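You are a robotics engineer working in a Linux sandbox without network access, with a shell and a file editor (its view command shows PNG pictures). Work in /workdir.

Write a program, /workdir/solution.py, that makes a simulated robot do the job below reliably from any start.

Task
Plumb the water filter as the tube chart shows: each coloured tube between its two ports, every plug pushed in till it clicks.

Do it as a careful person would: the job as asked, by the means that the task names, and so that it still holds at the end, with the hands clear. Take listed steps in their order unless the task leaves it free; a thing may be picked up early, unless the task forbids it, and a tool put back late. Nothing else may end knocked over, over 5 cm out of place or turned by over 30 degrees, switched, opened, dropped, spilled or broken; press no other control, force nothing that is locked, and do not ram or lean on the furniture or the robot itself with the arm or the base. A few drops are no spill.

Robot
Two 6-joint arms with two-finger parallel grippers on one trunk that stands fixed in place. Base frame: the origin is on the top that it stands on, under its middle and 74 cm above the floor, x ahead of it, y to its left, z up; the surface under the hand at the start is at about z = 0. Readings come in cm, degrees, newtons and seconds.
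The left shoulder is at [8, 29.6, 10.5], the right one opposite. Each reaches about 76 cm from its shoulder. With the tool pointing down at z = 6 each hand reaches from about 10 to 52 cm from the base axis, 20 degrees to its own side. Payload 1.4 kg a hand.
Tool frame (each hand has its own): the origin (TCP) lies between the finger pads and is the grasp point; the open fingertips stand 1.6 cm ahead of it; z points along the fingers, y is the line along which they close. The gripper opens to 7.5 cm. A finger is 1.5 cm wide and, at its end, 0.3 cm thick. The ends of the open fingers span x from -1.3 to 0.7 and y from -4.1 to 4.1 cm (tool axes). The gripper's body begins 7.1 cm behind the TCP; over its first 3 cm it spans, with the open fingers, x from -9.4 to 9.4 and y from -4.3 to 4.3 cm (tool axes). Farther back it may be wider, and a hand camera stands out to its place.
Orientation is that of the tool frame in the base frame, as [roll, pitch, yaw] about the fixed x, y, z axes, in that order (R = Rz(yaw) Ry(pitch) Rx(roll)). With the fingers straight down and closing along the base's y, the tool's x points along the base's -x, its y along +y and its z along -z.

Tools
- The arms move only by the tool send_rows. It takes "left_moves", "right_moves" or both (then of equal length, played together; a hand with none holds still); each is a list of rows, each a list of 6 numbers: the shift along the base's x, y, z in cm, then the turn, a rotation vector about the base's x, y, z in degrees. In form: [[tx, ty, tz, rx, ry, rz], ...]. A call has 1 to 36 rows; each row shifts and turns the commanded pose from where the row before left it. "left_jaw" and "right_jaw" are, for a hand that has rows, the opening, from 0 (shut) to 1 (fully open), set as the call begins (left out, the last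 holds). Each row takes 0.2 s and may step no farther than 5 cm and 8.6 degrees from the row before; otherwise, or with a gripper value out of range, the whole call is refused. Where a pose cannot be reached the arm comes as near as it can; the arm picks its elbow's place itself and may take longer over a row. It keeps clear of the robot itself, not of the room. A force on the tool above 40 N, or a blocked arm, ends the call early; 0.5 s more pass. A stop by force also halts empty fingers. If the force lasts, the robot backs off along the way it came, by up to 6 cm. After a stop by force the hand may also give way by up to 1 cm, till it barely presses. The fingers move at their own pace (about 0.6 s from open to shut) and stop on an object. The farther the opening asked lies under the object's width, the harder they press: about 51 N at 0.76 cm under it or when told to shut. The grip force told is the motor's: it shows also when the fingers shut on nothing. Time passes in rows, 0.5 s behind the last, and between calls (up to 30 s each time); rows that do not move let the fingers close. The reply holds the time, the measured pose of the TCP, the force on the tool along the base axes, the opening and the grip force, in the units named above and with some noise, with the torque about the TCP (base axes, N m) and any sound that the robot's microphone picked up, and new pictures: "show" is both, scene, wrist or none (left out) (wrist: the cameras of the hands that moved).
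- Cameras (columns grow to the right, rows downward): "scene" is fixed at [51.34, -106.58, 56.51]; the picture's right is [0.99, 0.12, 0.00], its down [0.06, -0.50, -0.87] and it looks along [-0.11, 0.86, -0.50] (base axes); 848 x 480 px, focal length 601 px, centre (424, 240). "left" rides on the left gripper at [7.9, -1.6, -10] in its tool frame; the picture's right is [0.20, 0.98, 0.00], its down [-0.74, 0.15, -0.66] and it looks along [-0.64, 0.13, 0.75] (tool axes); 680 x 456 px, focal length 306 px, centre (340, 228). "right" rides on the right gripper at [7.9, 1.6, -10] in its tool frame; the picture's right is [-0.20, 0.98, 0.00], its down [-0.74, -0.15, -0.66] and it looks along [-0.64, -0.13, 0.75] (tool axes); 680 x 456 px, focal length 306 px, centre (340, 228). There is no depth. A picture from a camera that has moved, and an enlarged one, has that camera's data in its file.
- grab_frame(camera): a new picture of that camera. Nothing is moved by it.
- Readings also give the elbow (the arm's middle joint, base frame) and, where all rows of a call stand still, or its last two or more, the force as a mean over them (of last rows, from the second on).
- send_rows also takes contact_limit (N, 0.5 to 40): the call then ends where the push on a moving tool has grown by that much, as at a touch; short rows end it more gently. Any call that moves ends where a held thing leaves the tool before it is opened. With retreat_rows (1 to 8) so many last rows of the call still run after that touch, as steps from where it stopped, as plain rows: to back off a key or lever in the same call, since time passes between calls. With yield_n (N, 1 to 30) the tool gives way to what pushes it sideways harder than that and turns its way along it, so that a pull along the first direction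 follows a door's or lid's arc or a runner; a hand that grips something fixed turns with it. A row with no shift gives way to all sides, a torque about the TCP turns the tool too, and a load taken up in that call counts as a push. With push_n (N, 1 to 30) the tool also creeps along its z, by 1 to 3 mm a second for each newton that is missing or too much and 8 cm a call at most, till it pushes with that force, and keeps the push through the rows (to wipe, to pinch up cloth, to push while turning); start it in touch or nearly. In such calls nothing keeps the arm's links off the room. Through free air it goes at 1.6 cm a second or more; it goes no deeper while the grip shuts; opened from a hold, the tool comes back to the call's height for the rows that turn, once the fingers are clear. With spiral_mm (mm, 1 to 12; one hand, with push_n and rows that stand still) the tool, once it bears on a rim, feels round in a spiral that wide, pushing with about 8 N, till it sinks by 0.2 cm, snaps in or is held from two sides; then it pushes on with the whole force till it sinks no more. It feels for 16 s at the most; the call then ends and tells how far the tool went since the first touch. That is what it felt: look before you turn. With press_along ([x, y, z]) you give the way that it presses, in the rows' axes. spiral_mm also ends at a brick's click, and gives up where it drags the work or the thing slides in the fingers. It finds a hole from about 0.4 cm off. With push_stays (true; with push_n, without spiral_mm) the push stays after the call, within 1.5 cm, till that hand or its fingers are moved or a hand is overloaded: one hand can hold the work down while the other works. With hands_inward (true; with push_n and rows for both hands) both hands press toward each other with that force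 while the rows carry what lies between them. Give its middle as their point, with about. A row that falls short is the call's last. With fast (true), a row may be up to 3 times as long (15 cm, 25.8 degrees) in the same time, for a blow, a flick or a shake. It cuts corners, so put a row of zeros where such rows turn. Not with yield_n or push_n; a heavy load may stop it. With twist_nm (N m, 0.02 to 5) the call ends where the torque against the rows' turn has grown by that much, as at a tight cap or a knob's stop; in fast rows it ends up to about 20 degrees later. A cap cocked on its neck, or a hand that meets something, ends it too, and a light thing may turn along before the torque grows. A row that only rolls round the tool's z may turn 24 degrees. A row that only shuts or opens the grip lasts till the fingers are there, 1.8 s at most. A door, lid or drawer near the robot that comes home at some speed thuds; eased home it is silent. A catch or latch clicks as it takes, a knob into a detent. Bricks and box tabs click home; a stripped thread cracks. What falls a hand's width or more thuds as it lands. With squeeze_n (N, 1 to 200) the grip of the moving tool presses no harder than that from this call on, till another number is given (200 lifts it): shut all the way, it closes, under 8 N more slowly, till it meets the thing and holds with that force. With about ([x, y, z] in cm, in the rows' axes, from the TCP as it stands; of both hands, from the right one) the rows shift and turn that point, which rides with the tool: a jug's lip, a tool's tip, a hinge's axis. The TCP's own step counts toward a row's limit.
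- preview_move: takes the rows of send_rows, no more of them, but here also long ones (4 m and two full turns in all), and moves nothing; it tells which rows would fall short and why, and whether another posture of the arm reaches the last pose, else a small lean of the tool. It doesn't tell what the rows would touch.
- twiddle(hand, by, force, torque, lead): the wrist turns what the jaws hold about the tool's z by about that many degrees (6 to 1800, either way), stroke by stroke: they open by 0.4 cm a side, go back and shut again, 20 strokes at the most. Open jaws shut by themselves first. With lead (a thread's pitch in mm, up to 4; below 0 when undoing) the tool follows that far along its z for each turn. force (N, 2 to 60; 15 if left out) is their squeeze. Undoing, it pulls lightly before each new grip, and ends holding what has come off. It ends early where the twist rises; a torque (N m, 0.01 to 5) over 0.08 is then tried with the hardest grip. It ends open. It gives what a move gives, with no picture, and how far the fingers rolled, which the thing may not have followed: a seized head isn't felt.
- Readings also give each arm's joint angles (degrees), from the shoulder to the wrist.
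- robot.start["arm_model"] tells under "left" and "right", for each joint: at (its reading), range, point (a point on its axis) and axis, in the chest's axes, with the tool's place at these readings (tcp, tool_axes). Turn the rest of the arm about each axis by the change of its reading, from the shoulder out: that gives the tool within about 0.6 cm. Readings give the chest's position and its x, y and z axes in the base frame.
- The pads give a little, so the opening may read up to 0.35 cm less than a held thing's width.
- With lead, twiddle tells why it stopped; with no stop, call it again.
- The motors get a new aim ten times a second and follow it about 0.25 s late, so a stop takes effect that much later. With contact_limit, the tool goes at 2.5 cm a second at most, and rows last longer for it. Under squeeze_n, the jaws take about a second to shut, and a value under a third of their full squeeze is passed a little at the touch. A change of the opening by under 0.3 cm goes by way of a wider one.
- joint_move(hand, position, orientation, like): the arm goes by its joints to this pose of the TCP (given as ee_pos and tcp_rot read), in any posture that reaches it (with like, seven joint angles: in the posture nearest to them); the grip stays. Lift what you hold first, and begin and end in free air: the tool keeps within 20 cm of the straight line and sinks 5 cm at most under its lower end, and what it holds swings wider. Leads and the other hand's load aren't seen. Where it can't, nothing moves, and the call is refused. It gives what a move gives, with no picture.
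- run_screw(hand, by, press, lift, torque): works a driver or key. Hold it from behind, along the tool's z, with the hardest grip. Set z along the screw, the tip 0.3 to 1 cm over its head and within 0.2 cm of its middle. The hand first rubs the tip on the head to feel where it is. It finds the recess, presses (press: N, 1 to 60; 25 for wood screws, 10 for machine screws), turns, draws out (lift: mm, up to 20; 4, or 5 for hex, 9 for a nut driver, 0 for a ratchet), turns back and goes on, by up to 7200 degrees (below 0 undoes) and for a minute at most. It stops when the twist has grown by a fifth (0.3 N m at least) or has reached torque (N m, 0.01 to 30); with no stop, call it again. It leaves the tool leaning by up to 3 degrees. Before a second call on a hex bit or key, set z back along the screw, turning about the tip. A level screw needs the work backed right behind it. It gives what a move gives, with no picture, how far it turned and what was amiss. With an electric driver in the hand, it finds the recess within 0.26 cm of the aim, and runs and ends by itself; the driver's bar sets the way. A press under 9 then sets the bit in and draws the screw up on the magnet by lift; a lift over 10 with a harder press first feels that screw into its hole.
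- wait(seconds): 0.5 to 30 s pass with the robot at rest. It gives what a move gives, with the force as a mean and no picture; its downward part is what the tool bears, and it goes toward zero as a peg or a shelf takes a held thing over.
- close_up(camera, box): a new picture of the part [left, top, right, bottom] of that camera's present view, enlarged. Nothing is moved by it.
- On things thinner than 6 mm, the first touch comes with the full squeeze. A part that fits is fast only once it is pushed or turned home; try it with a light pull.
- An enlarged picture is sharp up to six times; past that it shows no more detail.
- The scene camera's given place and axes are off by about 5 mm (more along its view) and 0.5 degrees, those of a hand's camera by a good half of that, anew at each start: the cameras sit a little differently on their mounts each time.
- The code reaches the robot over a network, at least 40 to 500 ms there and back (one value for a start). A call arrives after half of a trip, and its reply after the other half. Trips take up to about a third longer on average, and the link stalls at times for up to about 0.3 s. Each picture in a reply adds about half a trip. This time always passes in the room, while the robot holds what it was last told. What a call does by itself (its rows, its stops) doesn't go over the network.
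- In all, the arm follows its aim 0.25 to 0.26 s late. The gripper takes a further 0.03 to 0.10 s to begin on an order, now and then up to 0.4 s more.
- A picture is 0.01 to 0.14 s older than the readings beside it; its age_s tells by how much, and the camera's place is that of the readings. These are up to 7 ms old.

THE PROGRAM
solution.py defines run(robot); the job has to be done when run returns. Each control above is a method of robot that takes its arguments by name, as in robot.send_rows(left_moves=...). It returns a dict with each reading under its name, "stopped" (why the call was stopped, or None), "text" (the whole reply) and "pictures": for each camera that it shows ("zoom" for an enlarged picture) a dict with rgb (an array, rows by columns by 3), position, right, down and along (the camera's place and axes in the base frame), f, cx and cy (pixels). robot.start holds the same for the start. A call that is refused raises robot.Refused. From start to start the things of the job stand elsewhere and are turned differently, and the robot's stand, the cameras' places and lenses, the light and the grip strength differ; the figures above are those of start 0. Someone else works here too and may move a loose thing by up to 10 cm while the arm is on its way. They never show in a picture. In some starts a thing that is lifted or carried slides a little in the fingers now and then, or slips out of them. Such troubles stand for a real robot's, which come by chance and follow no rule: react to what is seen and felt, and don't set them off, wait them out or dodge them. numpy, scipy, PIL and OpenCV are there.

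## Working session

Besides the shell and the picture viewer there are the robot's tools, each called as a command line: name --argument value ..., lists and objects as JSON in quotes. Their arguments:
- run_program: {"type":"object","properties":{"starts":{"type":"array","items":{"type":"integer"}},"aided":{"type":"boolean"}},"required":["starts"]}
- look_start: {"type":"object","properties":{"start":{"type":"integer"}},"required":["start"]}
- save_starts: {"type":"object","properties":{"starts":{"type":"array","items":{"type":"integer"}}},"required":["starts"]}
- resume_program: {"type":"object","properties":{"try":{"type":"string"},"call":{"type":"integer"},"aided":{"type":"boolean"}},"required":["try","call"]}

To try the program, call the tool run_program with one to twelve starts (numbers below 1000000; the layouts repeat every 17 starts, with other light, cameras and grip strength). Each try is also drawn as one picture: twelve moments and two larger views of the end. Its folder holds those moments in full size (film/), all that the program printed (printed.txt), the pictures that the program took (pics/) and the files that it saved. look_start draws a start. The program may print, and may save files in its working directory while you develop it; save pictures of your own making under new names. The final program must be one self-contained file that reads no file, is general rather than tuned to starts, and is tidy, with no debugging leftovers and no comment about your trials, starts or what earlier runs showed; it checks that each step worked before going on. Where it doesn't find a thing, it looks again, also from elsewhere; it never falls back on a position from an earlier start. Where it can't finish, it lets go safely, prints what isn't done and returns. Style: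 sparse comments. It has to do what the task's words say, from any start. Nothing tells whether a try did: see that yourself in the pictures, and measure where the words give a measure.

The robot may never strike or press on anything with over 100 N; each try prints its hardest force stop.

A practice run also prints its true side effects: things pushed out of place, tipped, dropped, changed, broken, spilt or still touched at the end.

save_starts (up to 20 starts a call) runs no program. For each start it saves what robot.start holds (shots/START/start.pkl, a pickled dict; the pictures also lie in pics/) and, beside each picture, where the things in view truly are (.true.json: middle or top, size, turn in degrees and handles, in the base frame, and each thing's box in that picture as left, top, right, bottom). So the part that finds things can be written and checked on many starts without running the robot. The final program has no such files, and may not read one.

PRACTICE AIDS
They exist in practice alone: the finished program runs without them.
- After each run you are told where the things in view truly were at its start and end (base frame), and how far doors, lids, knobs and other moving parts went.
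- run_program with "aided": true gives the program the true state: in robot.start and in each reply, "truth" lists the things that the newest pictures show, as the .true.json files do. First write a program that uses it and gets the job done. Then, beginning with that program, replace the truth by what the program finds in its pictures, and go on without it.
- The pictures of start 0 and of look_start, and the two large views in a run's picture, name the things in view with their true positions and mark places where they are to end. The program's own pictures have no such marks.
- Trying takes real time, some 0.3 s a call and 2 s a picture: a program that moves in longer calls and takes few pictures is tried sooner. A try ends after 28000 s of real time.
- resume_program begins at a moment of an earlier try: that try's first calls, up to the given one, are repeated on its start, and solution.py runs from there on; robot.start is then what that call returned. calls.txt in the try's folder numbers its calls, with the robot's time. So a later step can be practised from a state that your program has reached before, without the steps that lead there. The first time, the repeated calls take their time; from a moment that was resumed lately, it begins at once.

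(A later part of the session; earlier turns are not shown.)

run_program --starts '[143,119,120,121,122,123,124,125,126,149,152,160]' --aided true

```text
start 143: the program ran to its end; ended at 849 s after 438 calls; force stops 0; side effects: none; picture: runs/038_start143/film.png
truly, at the start (base frame, cm): red tube middle [66.7, -41.0, 0.4]; red tube plug middle [58.7, -36.1, 0.8], turned 46.0 degrees; red tube plug middle [62.6, -32.6, 0.8], turned -142.0 degrees; orange tube middle [21.3, 21.0, 0.4]; orange tube plug middle [27.0, 12.6, 0.8], turned -141.0 degrees; orange tube plug middle [30.4, 16.5, 0.8], turned 60.0 degrees; yellow tube middle [61.2, -48.3, 0.4]; yellow tube plug middle [51.6, -45.1, 0.8], turned 61.0 degrees; yellow tube plug middle [54.5, -40.7, 0.8], turned -128.0 degrees; green tube middle [4.8, 9.8, 0.4]; green tube plug middle [12.7, 3.4, 0.8], turned 43.0 degrees; blue tube middle [15.0, 10.3, 0.5]; blue tube plug middle [19.7, 4.7, 0.8], turned -124.0 degrees; blue tube plug middle [22.3, 9.3, 0.8], turned 64.0 degrees; black tube middle [75.0, -34.0, 0.4]; black tube plug middle [67.7, -26.8, 0.8], turned 36.0 degrees
truly, at the end (base frame, cm): red tube middle [25.6, -7.9, 15.2]; red tube plug middle [18.6, -10.9, 6.9], turned 8.0 degrees; red tube plug middle [32.0, -4.3, 6.9], turned -19.0 degrees; orange tube middle [29.9, -13.4, 15.7]; orange tube plug middle [37.5, -8.6, 6.9], turned 153.0 degrees; orange tube plug middle [21.7, -17.7, 6.9], turned 163.0 degrees; yellow tube middle [35.4, -17.7, 15.7]; yellow tube plug middle [43.1, -12.8, 6.9], turned -38.0 degrees; green tube middle [41.3, -22.2, 15.8]; green tube plug middle [49.4, -17.7, 6.9], turned 132.0 degrees; green tube plug middle [32.8,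 -26.2, 6.9], turned 127.0 degrees; blue tube middle [44.0, -31.5, 13.7]; blue tube plug middle [40.6, -32.3, 6.9], turned -123.0 degrees; blue tube plug middle [47.3, -31.3, 6.9], turned -116.0 degrees; black tube middle [46.3, -26.2, 15.8]; black tube plug middle [37.6, -29.9, 6.9], turned -68.0 degrees
All tubes are plugged in.
time 849 calls 438 cpu 77 real 2087 mem 229

start 119: the program ran to its end; ended at 953 s after 452 calls; force stops 0; side effects: none; picture: runs/038_start119/film.png
truly, at the start (base frame, cm): red tube middle [57.6, -50.6, 0.4]; red tube plug middle [50.1, -45.1, 0.8], turned 41.0 degrees; red tube plug middle [54.3, -41.9, 0.8], turned -147.0 degrees; orange tube middle [17.2, 17.8, 0.4]; orange tube plug middle [20.6, 8.3, 0.8], turned -156.0 degrees; orange tube plug middle [24.8, 11.3, 0.8], turned 46.0 degrees; yellow tube middle [48.8, -55.0, 0.4]; yellow tube plug middle [40.8, -48.8, 0.8], turned 42.0 degrees; yellow tube plug middle [44.9, -45.7, 0.8], turned -147.0 degrees; green tube plug middle [2.1, -10.4, 0.8], turned 59.0 degrees; blue tube middle [8.1, 1.9, 0.5]; blue tube plug middle [12.5, -4.0, 0.8], turned -127.0 degrees; blue tube plug middle [15.3, 0.4, 0.8], turned 61.0 degrees; black tube middle [70.3, -37.0, 0.4]; black tube plug middle [60.6, -33.7, 0.8], turned 61.0 degrees; black tube plug middle [63.5, -29.4, 0.8], turned -128.0 degrees
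truly, at the end (base frame, cm): red tube middle [20.8, -13.8, 15.2]; red tube plug middle [13.5, -15.7, 6.9], turned -11.0 degrees; red tube plug middle [27.8, -11.3, 6.9], turned -26.0 degrees; orange tube middle [24.2, -19.8, 15.7]; orange tube plug middle [32.6, -16.4, 6.9], turned 141.0 degrees; orange tube plug middle [15.5, -22.9, 6.9], turned 132.0 degrees; yellow tube middle [28.9, -24.9, 15.7]; yellow tube plug middle [20.3, -28.0, 6.9], turned -60.0 degrees; yellow tube plug middle [37.4, -21.5, 6.9], turned -48.0 degrees; green tube middle [34.1, -30.4, 15.8]; green tube plug middle [42.8, -27.3, 6.9], turned 122.0 degrees; green tube plug middle [25.1, -33.1, 6.9], turned 116.0 degrees; blue tube middle [35.3, -40.1, 13.7]; blue tube plug middle [31.9, -40.3, 6.9], turned -138.0 degrees; blue tube plug middle [38.7, -40.3, 6.9], turned -122.0 degrees; black tube middle [38.5, -35.2, 15.8]
All tubes are plugged in.
time 952 calls 452 cpu 87 real 2302 mem 227

start 120: the program ran to its end; ended at 1032 s after 519 calls; force stops 0; side effects: none; picture: runs/038_start120/film.png
truly, at the start (base frame, cm): red tube middle [36.5, -65.4, 0.4]; red tube plug middle [36.1, -56.1, 0.8], turned -10.0 degrees; red tube plug middle [41.2, -57.4, 0.8], turned 162.0 degrees; orange tube middle [49.8, 8.9, 0.4]; orange tube plug middle [48.7, -1.1, 0.8], turned 179.0 degrees; orange tube plug middle [53.9, -0.3, 0.8], turned 20.0 degrees; yellow tube middle [14.9, -55.6, 0.4]; yellow tube plug middle [12.7, -45.7, 0.8], turned 2.0 degrees; yellow tube plug middle [17.9, -46.0, 0.8], turned 173.0 degrees; green tube middle [27.5, 10.5, 0.4]; green tube plug middle [25.0, 0.6, 0.8], turned 175.0 degrees; green tube plug middle [30.2, 0.6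, 0.8], turned 7.0 degrees; blue tube middle [37.5, 10.2, 0.5]; blue tube plug middle [33.7, 4.0, 0.8], turned 166.0 degrees; blue tube plug middle [38.8, 3.0, 0.8], turned -6.0 degrees; black tube middle [47.5, -66.6, 0.4]
truly, at the end (base frame, cm): red tube middle [41.1, -13.5, 15.3]; red tube plug middle [47.0, -18.0, 6.9], turned 79.0 degrees; red tube plug middle [34.9, -9.4, 6.9], turned 93.0 degrees; orange tube middle [38.2, -19.9, 15.8]; orange tube plug middle [30.4, -15.3, 6.9], turned -101.0 degrees; orange tube plug middle [45.9, -24.9, 6.9], turned -109.0 degrees; yellow tube middle [37.2, -26.8, 15.7]; yellow tube plug middle [44.8, -31.8, 6.9], turned 62.0 degrees; yellow tube plug middle [29.3, -22.3, 6.9], turned 69.0 degrees; green tube middle [36.0, -34.1, 15.8]; green tube plug middle [28.1, -29.2, 6.9], turned -128.0 degrees; green tube plug middle [43.5, -39.7, 6.9], turned -129.0 degrees; blue tube middle [28.8, -41.5, 13.7]; blue tube plug middle [26.5, -38.9, 6.9], turned -164.0 degrees; blue tube plug middle [30.7, -44.3, 6.9], turned -146.0 degrees; black tube middle [35.1, -40.3, 15.8]
All tubes are plugged in.
time 1031 calls 519 cpu 84 real 2349 mem 229

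start 121: the program ran to its end; ended at 839 s after 424 calls; force stops 0; side effects: none; picture: runs/038_start121/film.png
truly, at the start (base frame, cm): red tube middle [38.3, -61.5, 0.4]; red tube plug middle [33.8, -53.3, 0.8], turned 16.0 degrees; red tube plug middle [38.9, -52.2, 0.8], turned -172.0 degrees; orange tube middle [46.1, 9.3, 0.4]; orange tube plug middle [44.4, -0.7, 0.8], turned 175.0 degrees; orange tube plug middle [49.5, -0.2, 0.8], turned 16.0 degrees; yellow tube middle [18.7, -61.7, 0.4]; yellow tube plug middle [15.3, -52.2, 0.8], turned 10.0 degrees; yellow tube plug middle [20.4, -51.7, 0.8], turned -179.0 degrees; green tube middle [21.2, 10.5, 0.4]; green tube plug middle [17.5, 0.9, 0.8], turned 168.0 degrees; green tube plug middle [22.7, 0.4, 0.8], turned 0.0 degrees; blue tube middle [34.9, 6.3, 0.5]; blue tube plug middle [32.6, -0.7, 0.8], turned 178.0 degrees; blue tube plug middle [37.8, -0.4, 0.8], turned 6.0 degrees; black tube middle [53.3, -59.7, 0.4]
truly, at the end (base frame, cm): red tube middle [36.6, -12.0, 15.3]; red tube plug middle [43.0, -15.9, 6.9], turned 83.0 degrees; red tube plug middle [30.1, -8.5, 6.9], turned 98.0 degrees; orange tube middle [34.4, -18.7, 15.8]; orange tube plug middle [26.2, -14.9, 6.9], turned -95.0 degrees; orange tube plug middle [42.6, -22.9, 6.9], turned -104.0 degrees; yellow tube middle [34.1, -25.5, 15.7]; yellow tube plug middle [42.1, -29.9, 6.9], turned 75.0 degrees; yellow tube plug middle [25.7, -21.9, 6.9], turned 74.0 degrees; green tube middle [33.5, -33.1, 15.8]; green tube plug middle [25.3, -28.8, 6.9], turned -122.0 degrees; green tube plug middle [41.6, -37.9, 6.9], turned -124.0 degrees; blue tube middle [27.1, -41.1, 13.7]; blue tube plug middle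 [24.6, -38.7, 6.9], turned -144.0 degrees; blue tube plug middle [29.3, -43.7, 6.9], turned -147.0 degrees; black tube middle [33.3, -39.3, 15.8]
blue tube: the fingers missed its plug
All tubes are plugged in.
time 838 calls 424 cpu 87 real 2105 mem 226

start 122: the program ran to its end; ended at 965 s after 464 calls; force stops 0; side effects: none; picture: runs/038_start122/film.png
truly, at the start (base frame, cm): red tube middle [65.0, -42.4, 0.4]; red tube plug middle [57.7, -36.6, 0.8], turned 39.0 degrees; red tube plug middle [61.9, -33.6, 0.8], turned -149.0 degrees; orange tube middle [24.5, 25.5, 0.4]; orange tube plug middle [26.4, 15.6, 0.8], turned -165.0 degrees; orange tube plug middle [31.0, 17.9, 0.8], turned 37.0 degrees; yellow tube middle [55.7, -52.8, 0.4]; yellow tube plug middle [48.7, -45.5, 0.8], turned 33.0 degrees; yellow tube plug middle [53.3, -43.0, 0.8], turned -156.0 degrees; green tube middle [6.7, 6.1, 0.4]; green tube plug middle [9.6, -3.8, 0.8], turned -154.0 degrees; green tube plug middle [14.0, -1.1, 0.8], turned 37.0 degrees; blue tube middle [16.1, 10.8, 0.5]; blue tube plug middle [19.8, 4.5, 0.8], turned -133.0 degrees; blue tube plug middle [23.0, 8.6, 0.8], turned 55.0 degrees; black tube middle [75.1, -32.0, 0.4]
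truly, at the end (base frame, cm): red tube middle [28.4, -5.9, 15.2]; red tube plug middle [21.0, -7.5, 6.9], turned -2.0 degrees; red tube plug middle [35.4, -3.6, 6.9], turned -29.0 degrees; orange tube middle [31.6, -12.2, 15.7]; orange tube plug middle [40.0, -8.8, 6.9], turned 140.0 degrees; orange tube plug middle [22.7, -14.8, 6.9], turned 158.0 degrees; yellow tube middle [36.2, -17.3, 15.7]; yellow tube plug middle [27.3, -20.0, 6.9], turned -37.0 degrees; yellow tube plug middle [44.6, -14.1, 6.9], turned -40.0 degrees; green tube middle [41.1, -23.0, 15.8]; green tube plug middle [49.9, -20.1, 6.9], turned 129.0 degrees; green tube plug middle [32.0, -25.3, 6.9], turned 131.0 degrees; blue tube middle [41.9, -32.6, 13.7]; blue tube plug middle [38.5, -32.7, 6.9], turned -122.0 degrees; blue tube plug middle [45.3, -33.0, 6.9], turned -116.0 degrees; black tube middle [45.3, -27.8, 15.8]
All tubes are plugged in.
time 965 calls 464 cpu 83 real 2192 mem 228

start 123: the program ran to its end; ended at 961 s after 416 calls; force stops 0; side effects: none; picture: runs/038_start123/film.png
truly, at the start (base frame, cm): red tube middle [37.4, -65.8, 0.4]; red tube plug middle [33.8, -57.2, 0.8], turned 10.0 degrees; red tube plug middle [39.0, -56.6, 0.8], turned -178.0 degrees; orange tube middle [47.0, 11.6, 0.4]; orange tube plug middle [46.1, 1.6, 0.8], turned 180.0 degrees; orange tube plug middle [51.2, 2.5, 0.8], turned 21.0 degrees; yellow tube middle [19.6, -54.6, 0.4]; yellow tube plug middle [20.2, -44.5, 0.8], turned -173.0 degrees; green tube middle [16.1, 5.1, 0.4]; green tube plug middle [15.9, -5.1, 0.8], turned -171.0 degrees; green tube plug middle [21.0, -3.8, 0.8], turned 20.0 degrees; blue tube middle [34.2, 8.2, 0.5]; blue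 tube plug middle [33.8, 0.9, 0.8], turned -167.0 degrees; blue tube plug middle [38.8, 2.5, 0.8], turned 21.0 degrees; black tube middle [49.6, -66.0, 0.4]; black tube plug middle [48.4, -55.8, 0.8], turned -3.0 degrees
truly, at the end (base frame, cm): red tube middle [40.1, -12.5, 15.3]; red tube plug middle [46.8, -15.8, 6.9], turned 83.0 degrees; red tube plug middle [33.3, -9.6, 6.9], turned 96.0 degrees; orange tube middle [38.6, -19.2, 15.7]; orange tube plug middle [29.9, -16.3, 6.9], turned -100.0 degrees; orange tube plug middle [47.0, -22.8, 6.9], turned -99.0 degrees; yellow tube middle [38.8, -26.3, 15.7]; yellow tube plug middle [47.1, -29.8, 6.9], turned 70.0 degrees; yellow tube plug middle [30.1, -23.3, 6.9], turned 70.0 degrees; green tube middle [38.9, -33.8, 15.8]; green tube plug middle [30.3, -30.3, 6.9], turned -118.0 degrees; green tube plug middle [47.4, -37.8, 6.9], turned -128.0 degrees; blue tube middle [33.2, -42.3, 13.7]; blue tube plug middle [30.5, -40.2, 6.9], turned -148.0 degrees; blue tube plug middle [35.6, -44.7, 6.9], turned -150.0 degrees; black tube middle [39.2, -40.0, 15.8]
All tubes are plugged in.
time 960 calls 416 cpu 83 real 2220 mem 229

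start 124: the program ran to its end; ended at 930 s after 473 calls; force stops 0; side effects: none; picture: runs/038_start124/film.png
truly, at the start (base frame, cm): red tube middle [37.0, -66.4, 0.4]; red tube plug middle [34.4, -57.5, 0.8], turned 3.0 degrees; red tube plug middle [39.6, -57.5, 0.8], turned 175.0 degrees; orange tube middle [46.5, 13.5, 0.4]; orange tube plug middle [44.1, 3.7, 0.8], turned 171.0 degrees; orange tube plug middle [49.3, 3.8, 0.8], turned 12.0 degrees; yellow tube middle [23.9, -66.6, 0.4]; yellow tube plug middle [22.2, -56.7, 0.8], turned -1.0 degrees; yellow tube plug middle [27.4, -57.2, 0.8], turned 170.0 degrees; green tube middle [29.6, 11.4, 0.4]; green tube plug middle [23.6, 3.1, 0.8], turned 154.0 degrees; green tube plug middle [28.5, 1.2, 0.8], turned -15.0 degrees; blue tube middle [39.2, 8.2, 0.5]; blue tube plug middle [38.9, 0.9, 0.8], turned -20.0 degrees; black tube middle [46.7, -66.7, 0.4]; black tube plug middle [42.9, -57.2, 0.8], turned 12.0 degrees
truly, at the end (base frame, cm): red tube middle [39.2, -13.6, 15.3]; red tube plug middle [45.4, -17.7, 6.9], turned 84.0 degrees; orange tube middle [36.7, -20.3, 15.7]; orange tube plug middle [28.6, -16.3, 6.9], turned -85.0 degrees; orange tube plug middle [44.8, -24.7, 6.9], turned -102.0 degrees; yellow tube middle [36.1, -27.3, 15.7]; yellow tube plug middle [44.2, -31.7, 6.9], turned 66.0 degrees; yellow tube plug middle [28.0, -23.3, 6.9], turned 88.0 degrees; green tube middle [35.5, -34.7, 15.8]; green tube plug middle [27.4, -30.3, 6.9], turned -115.0 degrees; green tube plug middle [43.5, -39.7, 6.9], turned -125.0 degrees; blue tube middle [28.9, -42.5, 13.7]; blue tube plug middle [26.5, -40.1, 6.9], turned -171.0 degrees; blue tube plug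 middle [31.0, -45.2, 6.9], turned -164.0 degrees; black tube middle [35.1, -41.0, 15.8]; black tube plug middle [42.9, -46.2, 6.9], turned 50.0 degrees
All tubes are plugged in.
time 929 calls 473 cpu 90 real 2251 mem 229

start 125: the program ran to its end; ended at 947 s after 403 calls; force stops 0; side effects: none; picture: runs/038_start125/film.png
truly, at the start (base frame, cm): red tube middle [63.7, -44.1, 0.4]; red tube plug middle [57.8, -36.9, 0.8], turned 27.0 degrees; red tube plug middle [62.5, -34.9, 0.8], turned -161.0 degrees; orange tube middle [19.0, 16.0, 0.4]; orange tube plug middle [27.2, 10.1, 0.8], turned -122.0 degrees; orange tube plug middle [29.0, 14.9, 0.8], turned 80.0 degrees; yellow tube middle [57.5, -49.3, 0.4]; yellow tube plug middle [49.5, -43.2, 0.8], turned 42.0 degrees; yellow tube plug middle [53.6, -40.0, 0.8], turned -147.0 degrees; green tube middle [9.6, 2.0, 0.6]; green tube plug middle [4.9, -7.0, 0.7], turned 168.0 degrees; green tube plug middle [9.4, -8.1, 0.7], turned 165.0 degrees; blue tube middle [13.3, 2.4, 0.8]; blue tube plug middle [20.0, -0.7, 0.8], turned 60.0 degrees; blue tube plug middle [20.2, 4.7, 0.8], turned 90.0 degrees; black tube middle [74.6, -31.2, 0.4]
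truly, at the end (base frame, cm): red tube middle [63.7, -44.1, 0.4]; red tube plug middle [57.8, -36.9, 0.8], turned 27.0 degrees; red tube plug middle [62.5, -34.9, 0.8], turned -161.0 degrees; orange tube middle [19.3, 16.9, 0.4]; orange tube plug middle [27.4, 10.7, 0.8], turned -155.0 degrees; orange tube plug middle [29.3, 15.7, 0.8], turned 75.0 degrees; yellow tube middle [41.0, -12.7, 15.7]; yellow tube plug middle [32.5, -16.3, 6.9], turned -24.0 degrees; yellow tube plug middle [49.1, -8.4, 6.9], turned -31.0 degrees; green tube middle [34.3, 7.1, 1.3]; green tube plug middle [24.4, 7.7, 0.8], turned 179.0 degrees; green tube plug middle [24.6, 5.9, 0.9], turned 177.0 degrees; blue tube middle [48.5, -27.1, 13.7]; blue tube plug middle [45.0, -27.6, 6.9], turned -124.0 degrees; blue tube plug middle [51.8, -27.1, 6.9], turned -111.0 degrees; black tube middle [51.3, -22.1, 15.8]
green tube: the fingers missed its plug
green tube: the fingers missed its plug
green tube: the fingers missed its plug
green tube: the fingers missed its plug
green tube: the fingers missed its plug
green tube: the arm fell short
black tube: the fingers closed behind its plug
orange tube: the arm fell short
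orange tube: the fingers missed its plug
aborted
time 946 calls 403 cpu 80 real 2039 mem 233

start 126: the program ran to its end; ended at 1045 s after 558 calls; force stops 0; side effects: none; picture: runs/038_start126/film.png
truly, at the start (base frame, cm): red tube middle [66.7, -41.0, 0.4]; red tube plug middle [58.7, -36.1, 0.8], turned 46.0 degrees; red tube plug middle [62.6, -32.6, 0.8], turned -142.0 degrees; orange tube middle [21.3, 21.0, 0.4]; orange tube plug middle [27.0, 12.6, 0.8], turned -141.0 degrees; orange tube plug middle [30.4, 16.5, 0.8], turned 60.0 degrees; yellow tube middle [61.2, -48.3, 0.4]; yellow tube plug middle [51.6, -45.1, 0.8], turned 61.0 degrees; yellow tube plug middle [54.5, -40.7, 0.8], turned -128.0 degrees; green tube middle [4.8, 9.8, 0.4]; green tube plug middle [12.7, 3.4, 0.8], turned 43.0 degrees; blue tube middle [15.0, 10.3, 0.5]; blue tube plug middle [19.7, 4.7, 0.8], turned -124.0 degrees; blue tube plug middle [22.3, 9.3, 0.8], turned 64.0 degrees; black tube middle [75.0, -34.0, 0.4]; black tube plug middle [67.7, -26.8, 0.8], turned 36.0 degrees
truly, at the end (base frame, cm): red tube middle [25.6, -7.9, 15.2]; red tube plug middle [18.6, -10.9, 6.9], turned -3.0 degrees; red tube plug middle [32.0, -4.3, 6.9], turned -31.0 degrees; orange tube middle [29.9, -13.5, 15.7]; orange tube plug middle [37.5, -8.6, 6.9], turned 148.0 degrees; orange tube plug middle [21.7, -17.7, 6.9], turned 163.0 degrees; yellow tube middle [35.4, -17.7, 15.7]; yellow tube plug middle [27.3, -22.0, 6.9], turned -37.0 degrees; yellow tube plug middle [43.0, -12.8, 6.9], turned -39.0 degrees; green tube middle [41.3, -22.3, 15.8]; green tube plug middle [49.4, -17.7, 6.9], turned 128.0 degrees; green tube plug middle [32.8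, -26.2, 6.9], turned 131.0 degrees; blue tube middle [44.0, -31.5, 13.7]; blue tube plug middle [40.6, -32.3, 6.9], turned -116.0 degrees; blue tube plug middle [47.3, -31.3, 6.9], turned -112.0 degrees; black tube middle [46.3, -26.1, 15.8]
green tube: its plug is too far askew in the fingers
All tubes are plugged in.
time 1045 calls 558 cpu 78 real 2546 mem 230

start 149: the program ran to its end; ended at 865 s after 426 calls; force stops 0; side effects: none; picture: runs/038_start149/film.png
truly, at the start (base frame, cm): red tube middle [63.1, -38.7, 0.4]; red tube plug middle [54.7, -34.6, 0.8], turned 52.0 degrees; red tube plug middle [58.3, -30.8, 0.8], turned -137.0 degrees; orange tube middle [18.4, 19.4, 0.4]; orange tube plug middle [23.5, 10.7, 0.8], turned -145.0 degrees; orange tube plug middle [27.1, 14.4, 0.8], turned 56.0 degrees; yellow tube middle [47.0, -40.4, 0.4]; yellow tube plug middle [36.9, -41.6, 0.8], turned 87.0 degrees; yellow tube plug middle [37.7, -36.4, 0.8], turned -102.0 degrees; green tube middle [-2.3, -7.0, 0.4]; green tube plug middle [5.9, -13.1, 0.8], turned -117.0 degrees; green tube plug middle [7.8, -8.3, 0.8], turned 74.0 degrees; blue tube middle [12.0, 11.4, 0.5]; blue tube plug middle [14.4, 4.5, 0.8], turned -143.0 degrees; blue tube plug middle [18.4, 7.9, 0.8], turned 44.0 degrees; black tube middle [71.5, -30.5, 0.4]
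truly, at the end (base frame, cm): red tube middle [31.7, -1.5, 15.2]; red tube plug middle [24.4, -3.7, 6.9], turned -28.0 degrees; red tube plug middle [38.6, 1.2, 6.9], turned -29.0 degrees; orange tube middle [35.4, -7.6, 15.7]; orange tube plug middle [43.5, -3.8, 6.9], turned 145.0 degrees; orange tube plug middle [26.7, -10.8, 6.9], turned 156.0 degrees; yellow tube middle [40.3, -12.5, 15.7]; yellow tube plug middle [31.6, -15.8, 6.9], turned -33.0 degrees; yellow tube plug middle [48.5, -8.7, 6.9], turned -37.0 degrees; green tube middle [45.6, -17.9, 15.8]; green tube plug middle [54.2, -14.4, 6.9], turned 134.0 degrees; green tube plug middle [36.6, -20.7, 6.9], turned 140.0 degrees; blue tube middle [47.0, -27.4, 13.7]; blue tube plug middle [43.6, -27.7, 6.9], turned -118.0 degrees; blue tube plug middle [50.4, -27.5, 6.9], turned -113.0 degrees; black tube middle [50.1, -22.4, 15.8]
red tube: its plug is not where it was
All tubes are plugged in.
time 865 calls 426 cpu 72 real 2178 mem 229

start 152: the program ran to its end; ended at 926 s after 462 calls; force stops 0; side effects: none; picture: runs/038_start152/film.png
truly, at the start (base frame, cm): red tube middle [34.3, -63.3, 0.4]; red tube plug middle [35.6, -54.0, 0.8], turned -20.0 degrees; red tube plug middle [40.3, -56.2, 0.8], turned 152.0 degrees; orange tube middle [46.9, 10.8, 0.4]; orange tube plug middle [46.3, 0.8, 0.8], turned -179.0 degrees; orange tube plug middle [51.4, 1.8, 0.8], turned 22.0 degrees; yellow tube middle [21.7, -65.0, 0.4]; yellow tube plug middle [17.2, -55.9, 0.8], turned 16.0 degrees; yellow tube plug middle [22.3, -54.9, 0.8], turned -173.0 degrees; green tube middle [27.0, 13.0, 0.4]; green tube plug middle [23.5, 3.4, 0.8], turned 169.0 degrees; green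 tube plug middle [28.6, 3.0, 0.8], turned 1.0 degrees; blue tube middle [40.7, 7.2, 0.5]; blue tube plug middle [37.1, 0.8, 0.8], turned 168.0 degrees; blue tube plug middle [42.3, 0.1, 0.8], turned -4.0 degrees; black tube middle [50.4, -66.2, 0.4]
truly, at the end (base frame, cm): red tube middle [35.4, -13.8, 15.3]; red tube plug middle [42.4, -16.6, 6.9], turned 96.0 degrees; red tube plug middle [28.5, -11.3, 6.9], turned 122.0 degrees; orange tube middle [34.4, -20.6, 15.8]; orange tube plug middle [25.6, -18.2, 6.9], turned -100.0 degrees; orange tube plug middle [43.0, -23.6, 6.9], turned -105.0 degrees; yellow tube middle [35.0, -27.4, 15.7]; yellow tube plug middle [43.6, -30.6, 6.9], turned 86.0 degrees; yellow tube plug middle [26.2, -25.1, 6.9], turned 74.0 degrees; green tube middle [35.6, -35.0, 15.8]; green tube plug middle [26.8, -32.1, 6.9], turned -130.0 degrees; green tube plug middle [44.3, -38.6, 6.9], turned -122.0 degrees; blue tube middle [30.5, -43.9, 13.7]; blue tube plug middle [27.6, -42.0, 6.9], turned -155.0 degrees; blue tube plug middle [32.9, -46.2, 6.9], turned -152.0 degrees; black tube middle [36.3, -41.3, 15.8]
All tubes are plugged in.
time 926 calls 462 cpu 91 real 2228 mem 228

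start 160: the program ran to its end; ended at 1034 s after 469 calls; force stops 0; side effects: none; picture: runs/038_start160/film.png
truly, at the start (base frame, cm): red tube middle [66.7, -41.0, 0.4]; red tube plug middle [58.7, -36.1, 0.8], turned 46.0 degrees; red tube plug middle [62.6, -32.6, 0.8], turned -142.0 degrees; orange tube middle [21.3, 21.0, 0.4]; orange tube plug middle [27.0, 12.6, 0.8], turned -141.0 degrees; orange tube plug middle [30.4, 16.5, 0.8], turned 60.0 degrees; yellow tube middle [61.2, -48.3, 0.4]; yellow tube plug middle [51.6, -45.1, 0.8], turned 61.0 degrees; yellow tube plug middle [54.5, -40.7, 0.8], turned -128.0 degrees; green tube middle [4.8, 9.8, 0.4]; green tube plug middle [8.6, 0.3, 0.8], turned -149.0 degrees; blue tube middle [15.0, 10.3, 0.5]; black tube middle [75.0, -34.0, 0.4]; black tube plug middle [67.7, -26.8, 0.8], turned 36.0 degrees; black tube plug middle [72.1, -24.2, 0.8], turned -154.0 degrees; water filter unit middle [35.5, -17.7, 3.0], turned -38.0 degrees
truly, at the end (base frame, cm): red tube middle [25.5, -7.9, 15.2]; red tube plug middle [18.6, -10.9, 6.9], turned -11.0 degrees; red tube plug middle [32.0, -4.3, 6.9], turned -32.0 degrees; orange tube middle [29.9, -13.4, 15.7]; orange tube plug middle [37.5, -8.6, 6.9], turned 153.0 degrees; orange tube plug middle [21.7, -17.7, 6.9], turned 167.0 degrees; yellow tube middle [35.4, -17.7, 15.7]; yellow tube plug middle [27.2, -22.0, 6.9], turned -35.0 degrees; yellow tube plug middle [43.1, -12.8, 6.9], turned -40.0 degrees; green tube middle [41.3, -22.3, 15.8]; green tube plug middle [49.4, -17.7, 6.9], turned 130.0 degrees; green tube plug middle [32.8, -26.2, 6.9], turned 132.0 degrees; blue tube middle [44.0, -31.5, 13.7]; blue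 tube plug middle [40.6, -32.3, 6.9], turned -127.0 degrees; blue tube plug middle [47.3, -31.3, 6.9], turned -115.0 degrees; black tube middle [46.3, -26.1, 15.8]
red tube: the fingers missed its plug
All tubes are plugged in.
time 1033 calls 469 cpu 79 real 2286 mem 230
```

```bash
cd /workdir/dev; cat sg.sh; grep -n "== step" ../runs/038_start125/log.txt; W=220 ./sg.sh 038_start125 0 120 | head -150
```

```text
#!/bin/bash
# sg.sh RUN from to : very condensed log
awk -v a=${2:-0} -v b=${3:-9999} '$1>=a && $1<=b' /workdir/runs/$1*/log.txt | grep -E '== step| x |raised_plugs|hanging_plug|other_plug|> land|held_plug|confirm|second_grasp|> seat|> stand|> raise|> take |grip \(0|!|sight_hole' | grep -vE "x (take_hanging|raise_plug|push_home|find_raised)" | uniq | sed -E 's/np.int64//g; s/np.float64//g; s/\[ +/[/g; s/ +/ /g; s/ = None//; s/from \(\[.*\]\) \[/| [/; s/the force on the tool changed.*\[\]/limit/; s/\[[0-9.]+s\]//; s/ cpu.*//; s/ y-?[0-9]+ t/t/g; s/^ ?([0-9]+) [0-9]+ /\1 /; s/> raise_plug.*/> raise_plug/; s/\(\(\[[^)]*\)\)\)$//' | cut -c1-${W:-170}
25:  16   39  == step green [] cpu 28 real 181
49:  29   94  == step green [] cpu 30 real 250
77:  46  125  == step green [] cpu 33 real 295
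106:  61  157  == step green [] cpu 37 real 338
140:  80  198  == step green [] cpu 40 real 395
169:  95  232  == step green [] cpu 43 real 444
200: 111  275  == step black [] cpu 47 real 501
218: 126  316  == step black [] cpu 49 real 569
235: 143  358  == step black [] cpu 51 real 636
265: 168  414  == step black [np.int64(4)] cpu 53 real 753
283: 180  449  == step black [np.int64(4)] cpu 56 real 814
302: 194  482  == step black [np.int64(4)] cpu 57 real 884
329: 219  539  == step blue [] cpu 61 real 997
347: 235  584  == step blue [] cpu 64 real 1079
371: 255  629  == step blue [np.int64(6)] cpu 65 real 1191
400: 281  683  == step yellow [] cpu 68 real 1367
418: 295  718  == step yellow [] cpu 70 real 1451
435: 309  753  == step yellow [] cpu 71 real 1529
469: 342  824  == step yellow [np.int64(9)] cpu 73 real 1750
495: 370  883  == step orange [] cpu 75 real 1924
527: 390  922  == step orange [] cpu 78 real 2002
548: 403  946  == step orange [] cpu 80 real 2039
16 == step green []
20 > take (green ([11.34 -7.99 0.75] [-0.25 -0.97 0. ] 0.80) 125.00 0.00 0.00 
21 ! ["right hand out of reach, approached as far as the arm can: row 23 (row 23: the arm would meet the robot's body; short by 0.5 cm and 7.0 degrees)"] F [0.6, 0.8, 0.4] at [10.57, -10.98, 5.56]
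22 confirm ([11.72 -7.92 0.75] [-0.27 -0.96 0. ] [0.8]) | [4.9, -7.0, 0.7]t90 [9.4, -8.1, 0.7]t90
23 ! ["right hand out of reach, approached as far as the arm can: row 1 (row 1: the arm would meet the robot's body; short by 0.9 cm and 4.0 degrees)"] F [0.8, 0.6, 0.3] at [10.57, -10.98, 5.55]
24 ! ["right hand out of reach, approached as far as the arm can: row 1 (row 1: the arm would meet the robot's body; short by 1.6 cm and 4.0 degrees)"] F [-0.2, 0.3, 0.2] at [10.59, -10.99, 5.55]
25 ! ["right hand out of reach, approached as far as the arm can: row 1 (row 1: the arm would meet the robot's body; short by 1.5 cm and 4.0 degrees)"] F [0.1, 0.4, 0.4] at [10.59, -10.99, 5.55]
26 ! ["right hand out of reach, approached as far as the arm can: row 1 (row 1: the arm would meet the robot's body; short by 1.6 cm and 4.0 degrees)"] F [0.4, 1.0, 0.1] at [10.59, -10.99, 5.55]
27 < grip (0.00) = 0.00 
27 x take the fingers missed its plug
29 == step green []
33 > take (green ([11.77 -7.91 0.75] [-0.26 -0.97 0. ] 0.92) 120.00 0.00 0.00 
35 confirm ([11.78 -7.87 0.75] [-0.26 -0.96 0. ] [0.83]) | [4.9, -7.0, 0.7]t90 [9.4, -8.1, 0.7]t90
36 ! ["right hand out of reach, approached as far as the arm can: row 2 (row 2: the arm would meet the robot's body; short by 1.0 cm and 0.0 degrees)"] F [-0.4, -0.3, 0.9] at [10.64, -9.69, 5.62]
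37 ! ["right hand out of reach, approached as far as the arm can: row 1 (row 1: the arm would meet the robot's body; short by 1.4 cm and 0.0 degrees)"] F [0.0, 0.2, -0.2] at [10.6, -9.68, 5.62]
38 ! ["right hand out of reach, approached as far as the arm can: row 1 (row 1: the arm would meet the robot's body; short by 1.4 cm and 0.0 degrees)"] F [0.2, 0.1, 1.6] at [10.6, -9.69, 5.61]
39 ! ["right hand out of reach, approached as far as the arm can: row 1 (row 1: the arm would meet the robot's body; short by 1.5 cm and 0.0 degrees)"] F [0.0, 0.6, 0.2] at [10.6, -9.69, 5.61]
40 < grip (0.00) = 0.00 
40 x take the fingers missed its plug
46 == step green []
52 < raised_plugs = (([11.75 -7.82 1.05] [-0.26 -0.96 -0. ] 0.81) ([8.88 -8.21 3.86] [-0.25 -0.97 -0.05] 0.68)) [4.9, -7.0, 0.7]t90 [9.4, -8.1, 0.7]t90 
52 > take (green ([11.65 -7.72 0.75] [-0.27 -0.96 0. ] 0.92) 125.00 0.00 0.00 
53 ! ["right hand out of reach, approached as far as the arm can: row 15 (row 15: the arm would meet the robot's body; short by 1.3 cm and 5.0 degrees)"] F [-0.6, 0.2, 0.1] at [9.56, -10.72, 7.31]
54 confirm ([11.82 -8.04 0.75] [-0.29 -0.96 0. ] [0.79]) | [4.9, -7.0, 0.7]t90 [9.4, -8.1, 0.7]t90
55 ! ["right hand out of reach, approached as far as the arm can: row 1 (row 1: the arm would meet the robot's body; short by 1.3 cm and 2.0 degrees)"] F [-0.5, 1.3, 0.4] at [9.56, -10.73, 7.31]
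56 ! ["right hand out of reach, approached as far as the arm can: row 1 (row 1: the arm would meet the robot's body; short by 1.4 cm and 1.0 degrees)"] F [-0.3, 0.2, 1.1] at [9.56, -10.73, 7.3]
57 ! ["right hand out of reach, approached as far as the arm can: row 1 (row 1: the arm would meet the robot's body; short by 1.2 cm and 1.0 degrees)"] F [-0.5, 0.2, 1.8] at [9.56, -10.73, 7.3]
58 ! ["right hand out of reach, approached as far as the arm can: row 1 (row 1: the arm would meet the robot's body; short by 1.3 cm and 1.0 degrees)"] F [-0.7, 0.3, 0.9] at [9.56, -10.74, 7.29]
59 < grip (0.00) = 0.01 
59 x take the fingers missed its plug
61 == step green []
67 < raised_plugs = (([11.9 -7.61 0.92] [-0.28 -0.96 -0.03] 0.90)) [4.9, -7.0, 0.7]t90 [9.4, -8.1, 0.7]t90 
67 > take (green ([11.9 -7.5 0.75] [-0.28 -0.96 0. ] 0.90) 125.00 0.00 0.00 
68 ! ["right hand out of reach, approached as far as the arm can: row 16 (row 16: the arm would meet the robot's body; short by 0.8 cm and 2.0 degrees)"] F [-0.5, 0.0, 0.8] at [10.07, -9.7, 7.62]
69 confirm ([11.85 -8.01 0.75] [-0.29 -0.96 0. ] [0.81]) | [4.9, -7.0, 0.7]t90 [9.4, -8.1, 0.7]t90
70 ! ["right hand out of reach, approached as far as the arm can: row 1 (row 1: the arm would meet the robot's body; short by 1.3 cm and 1.0 degrees)"] F [-0.9, 0.1, 0.6] at [10.11, -9.72, 7.61]
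71 ! ["right hand out of reach, approached as far as the arm can: row 1 (row 1: the arm would meet the robot's body; short by 1.2 cm and 1.0 degrees)"] F [-1.7, 0.6, 0.1] at [10.11, -9.72, 7.6]
72 ! ["right hand out of reach, approached as far as the arm can: row 1 (row 1: the arm would meet the robot's body; short by 1.2 cm and 1.0 degrees)"] F [-2.0, -0.1, -0.1] at [10.12, -9.72, 7.6]
73 ! ["right hand out of reach, approached as far as the arm can: row 1 (row 1: the arm would meet the robot's body; short by 1.2 cm and 1.0 degrees)"] F [-1.2, -0.3, -0.7] at [10.12, -9.73, 7.59]
74 < grip (0.00) = 0.00 
74 x take the fingers missed its plug
80 == step green []
86 < raised_plugs = (([11.8 -7.62 1. ] [-0.29 -0.96 -0.01] 0.90)) [4.9, -7.0, 0.7]t90 [9.4, -8.1, 0.7]t90 
86 > take (green ([11.75 -7.5 0.75] [-0.29 -0.96 0. ] 0.91) 125.00 0.00 0.00 
88 confirm ([11.79 -7.96 0.75] [-0.27 -0.96 0. ] [0.83]) | [4.9, -7.0, 0.7]t90 [9.4, -8.1, 0.7]t90
89 ! ["right hand out of reach, approached as far as the arm can: row 1 (row 1: the arm would meet the robot's body; short by 1.1 cm and 0.0 degrees)"] F [-0.3, 0.9, -0.1] at [10.52, -9.38, 5.97]
90 ! ["right hand out of reach, approached as far as the arm can: row 4 (row 4: the arm would meet the robot's body; short by 1.3 cm and 0.0 degrees)"] F [-0.5, 0.0, 1.4] at [10.49, -9.66, 2.63]
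91 ! ["right hand out of reach, approached as far as the arm can: row 1 (row 1: the arm would meet the robot's body; short by 0.7 cm and 0.0 degrees)"] F [-0.3, 0.1, 1.1] at [10.5, -9.67, 2.63]
92 ! ["right hand out of reach, approached as far as the arm can: row 1 (row 1: the arm would meet the robot's body; short by 0.7 cm and 0.0 degrees)"] F [-0.3, 0.0, 0.8] at [10.5, -9.67, 2.62]
93 < grip (0.00) = 0.01 
93 x take the fingers missed its plug
95 ! ["right hand out of reach, approached as far as the arm can: row 1 (row 1: the arm would meet the robot's body; short by 0.9 cm and 0.0 degrees)"] F [-1.1, -0.6, -2.0] at [10.51, -9.87, 2.89]
95 == step green []
96 ! ["right hand out of reach, approached as far as the arm can: row 2 (row 2: the arm would meet the robot's body; short by 0.6 cm and 4.0 degrees)"] F [0.8, 0.1, -0.6] at [10.5, -9.86, 2.96]
97 ! ["right hand out of reach, approached as far as the arm can: row 1 (row 1: the arm would meet the robot's body; short by 0.3 cm and 2.0 degrees)"] F [0.5, 1.1, -0.4] at [10.49, -9.86, 2.97]
97 x travel the arm fell short
103 < raised_plugs = (([11.93 -7.63 0.85] [-0.29 -0.96 -0.04] 0.92) ([9.08 -8.17 3.82] [-0.24 -0.97 -0.04] 0.68)) [4.9, -7.0, 0.7]t90 [9.4, -8.1, 0.7]t90 
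103 > take (green ([11.91 -7.55 0.75] [-0.28 -0.96 0. ] 0.96) 130.00 0.00 10.00 
104 ! ["right hand out of reach, approached as far as the arm can: row 20 (row 20: the arm would meet the robot's body; short by 0.3 cm and 2.0 degrees)"] F [-1.1, 0.6, -1.2] at [14.2, -11.26, 8.19]
105 ! ["right hand out of reach, approached as far as the arm can: row 1 (row 1: the arm would meet the robot's body; short by 0.3 cm and 2.0 degrees)"] F [-1.2, 0.7, 0.2] at [14.3, -10.93, 8.34]
105 x travel the arm fell short
105 x take the arm fell short
111 == step black []
113 > take (black ([70. -24.39 0.75] [-0.46 0.89 0. ] 0.72) 130.00 -30.00 0.00 
115 confirm ([70.11 -24.81 0.69] [-0.46 0.89 -0. ] [0.42]) from ([70. -24.39 0.75] [-0.46 0.89 0. ]) 
120 < grip (0.00) = 1.27 
```

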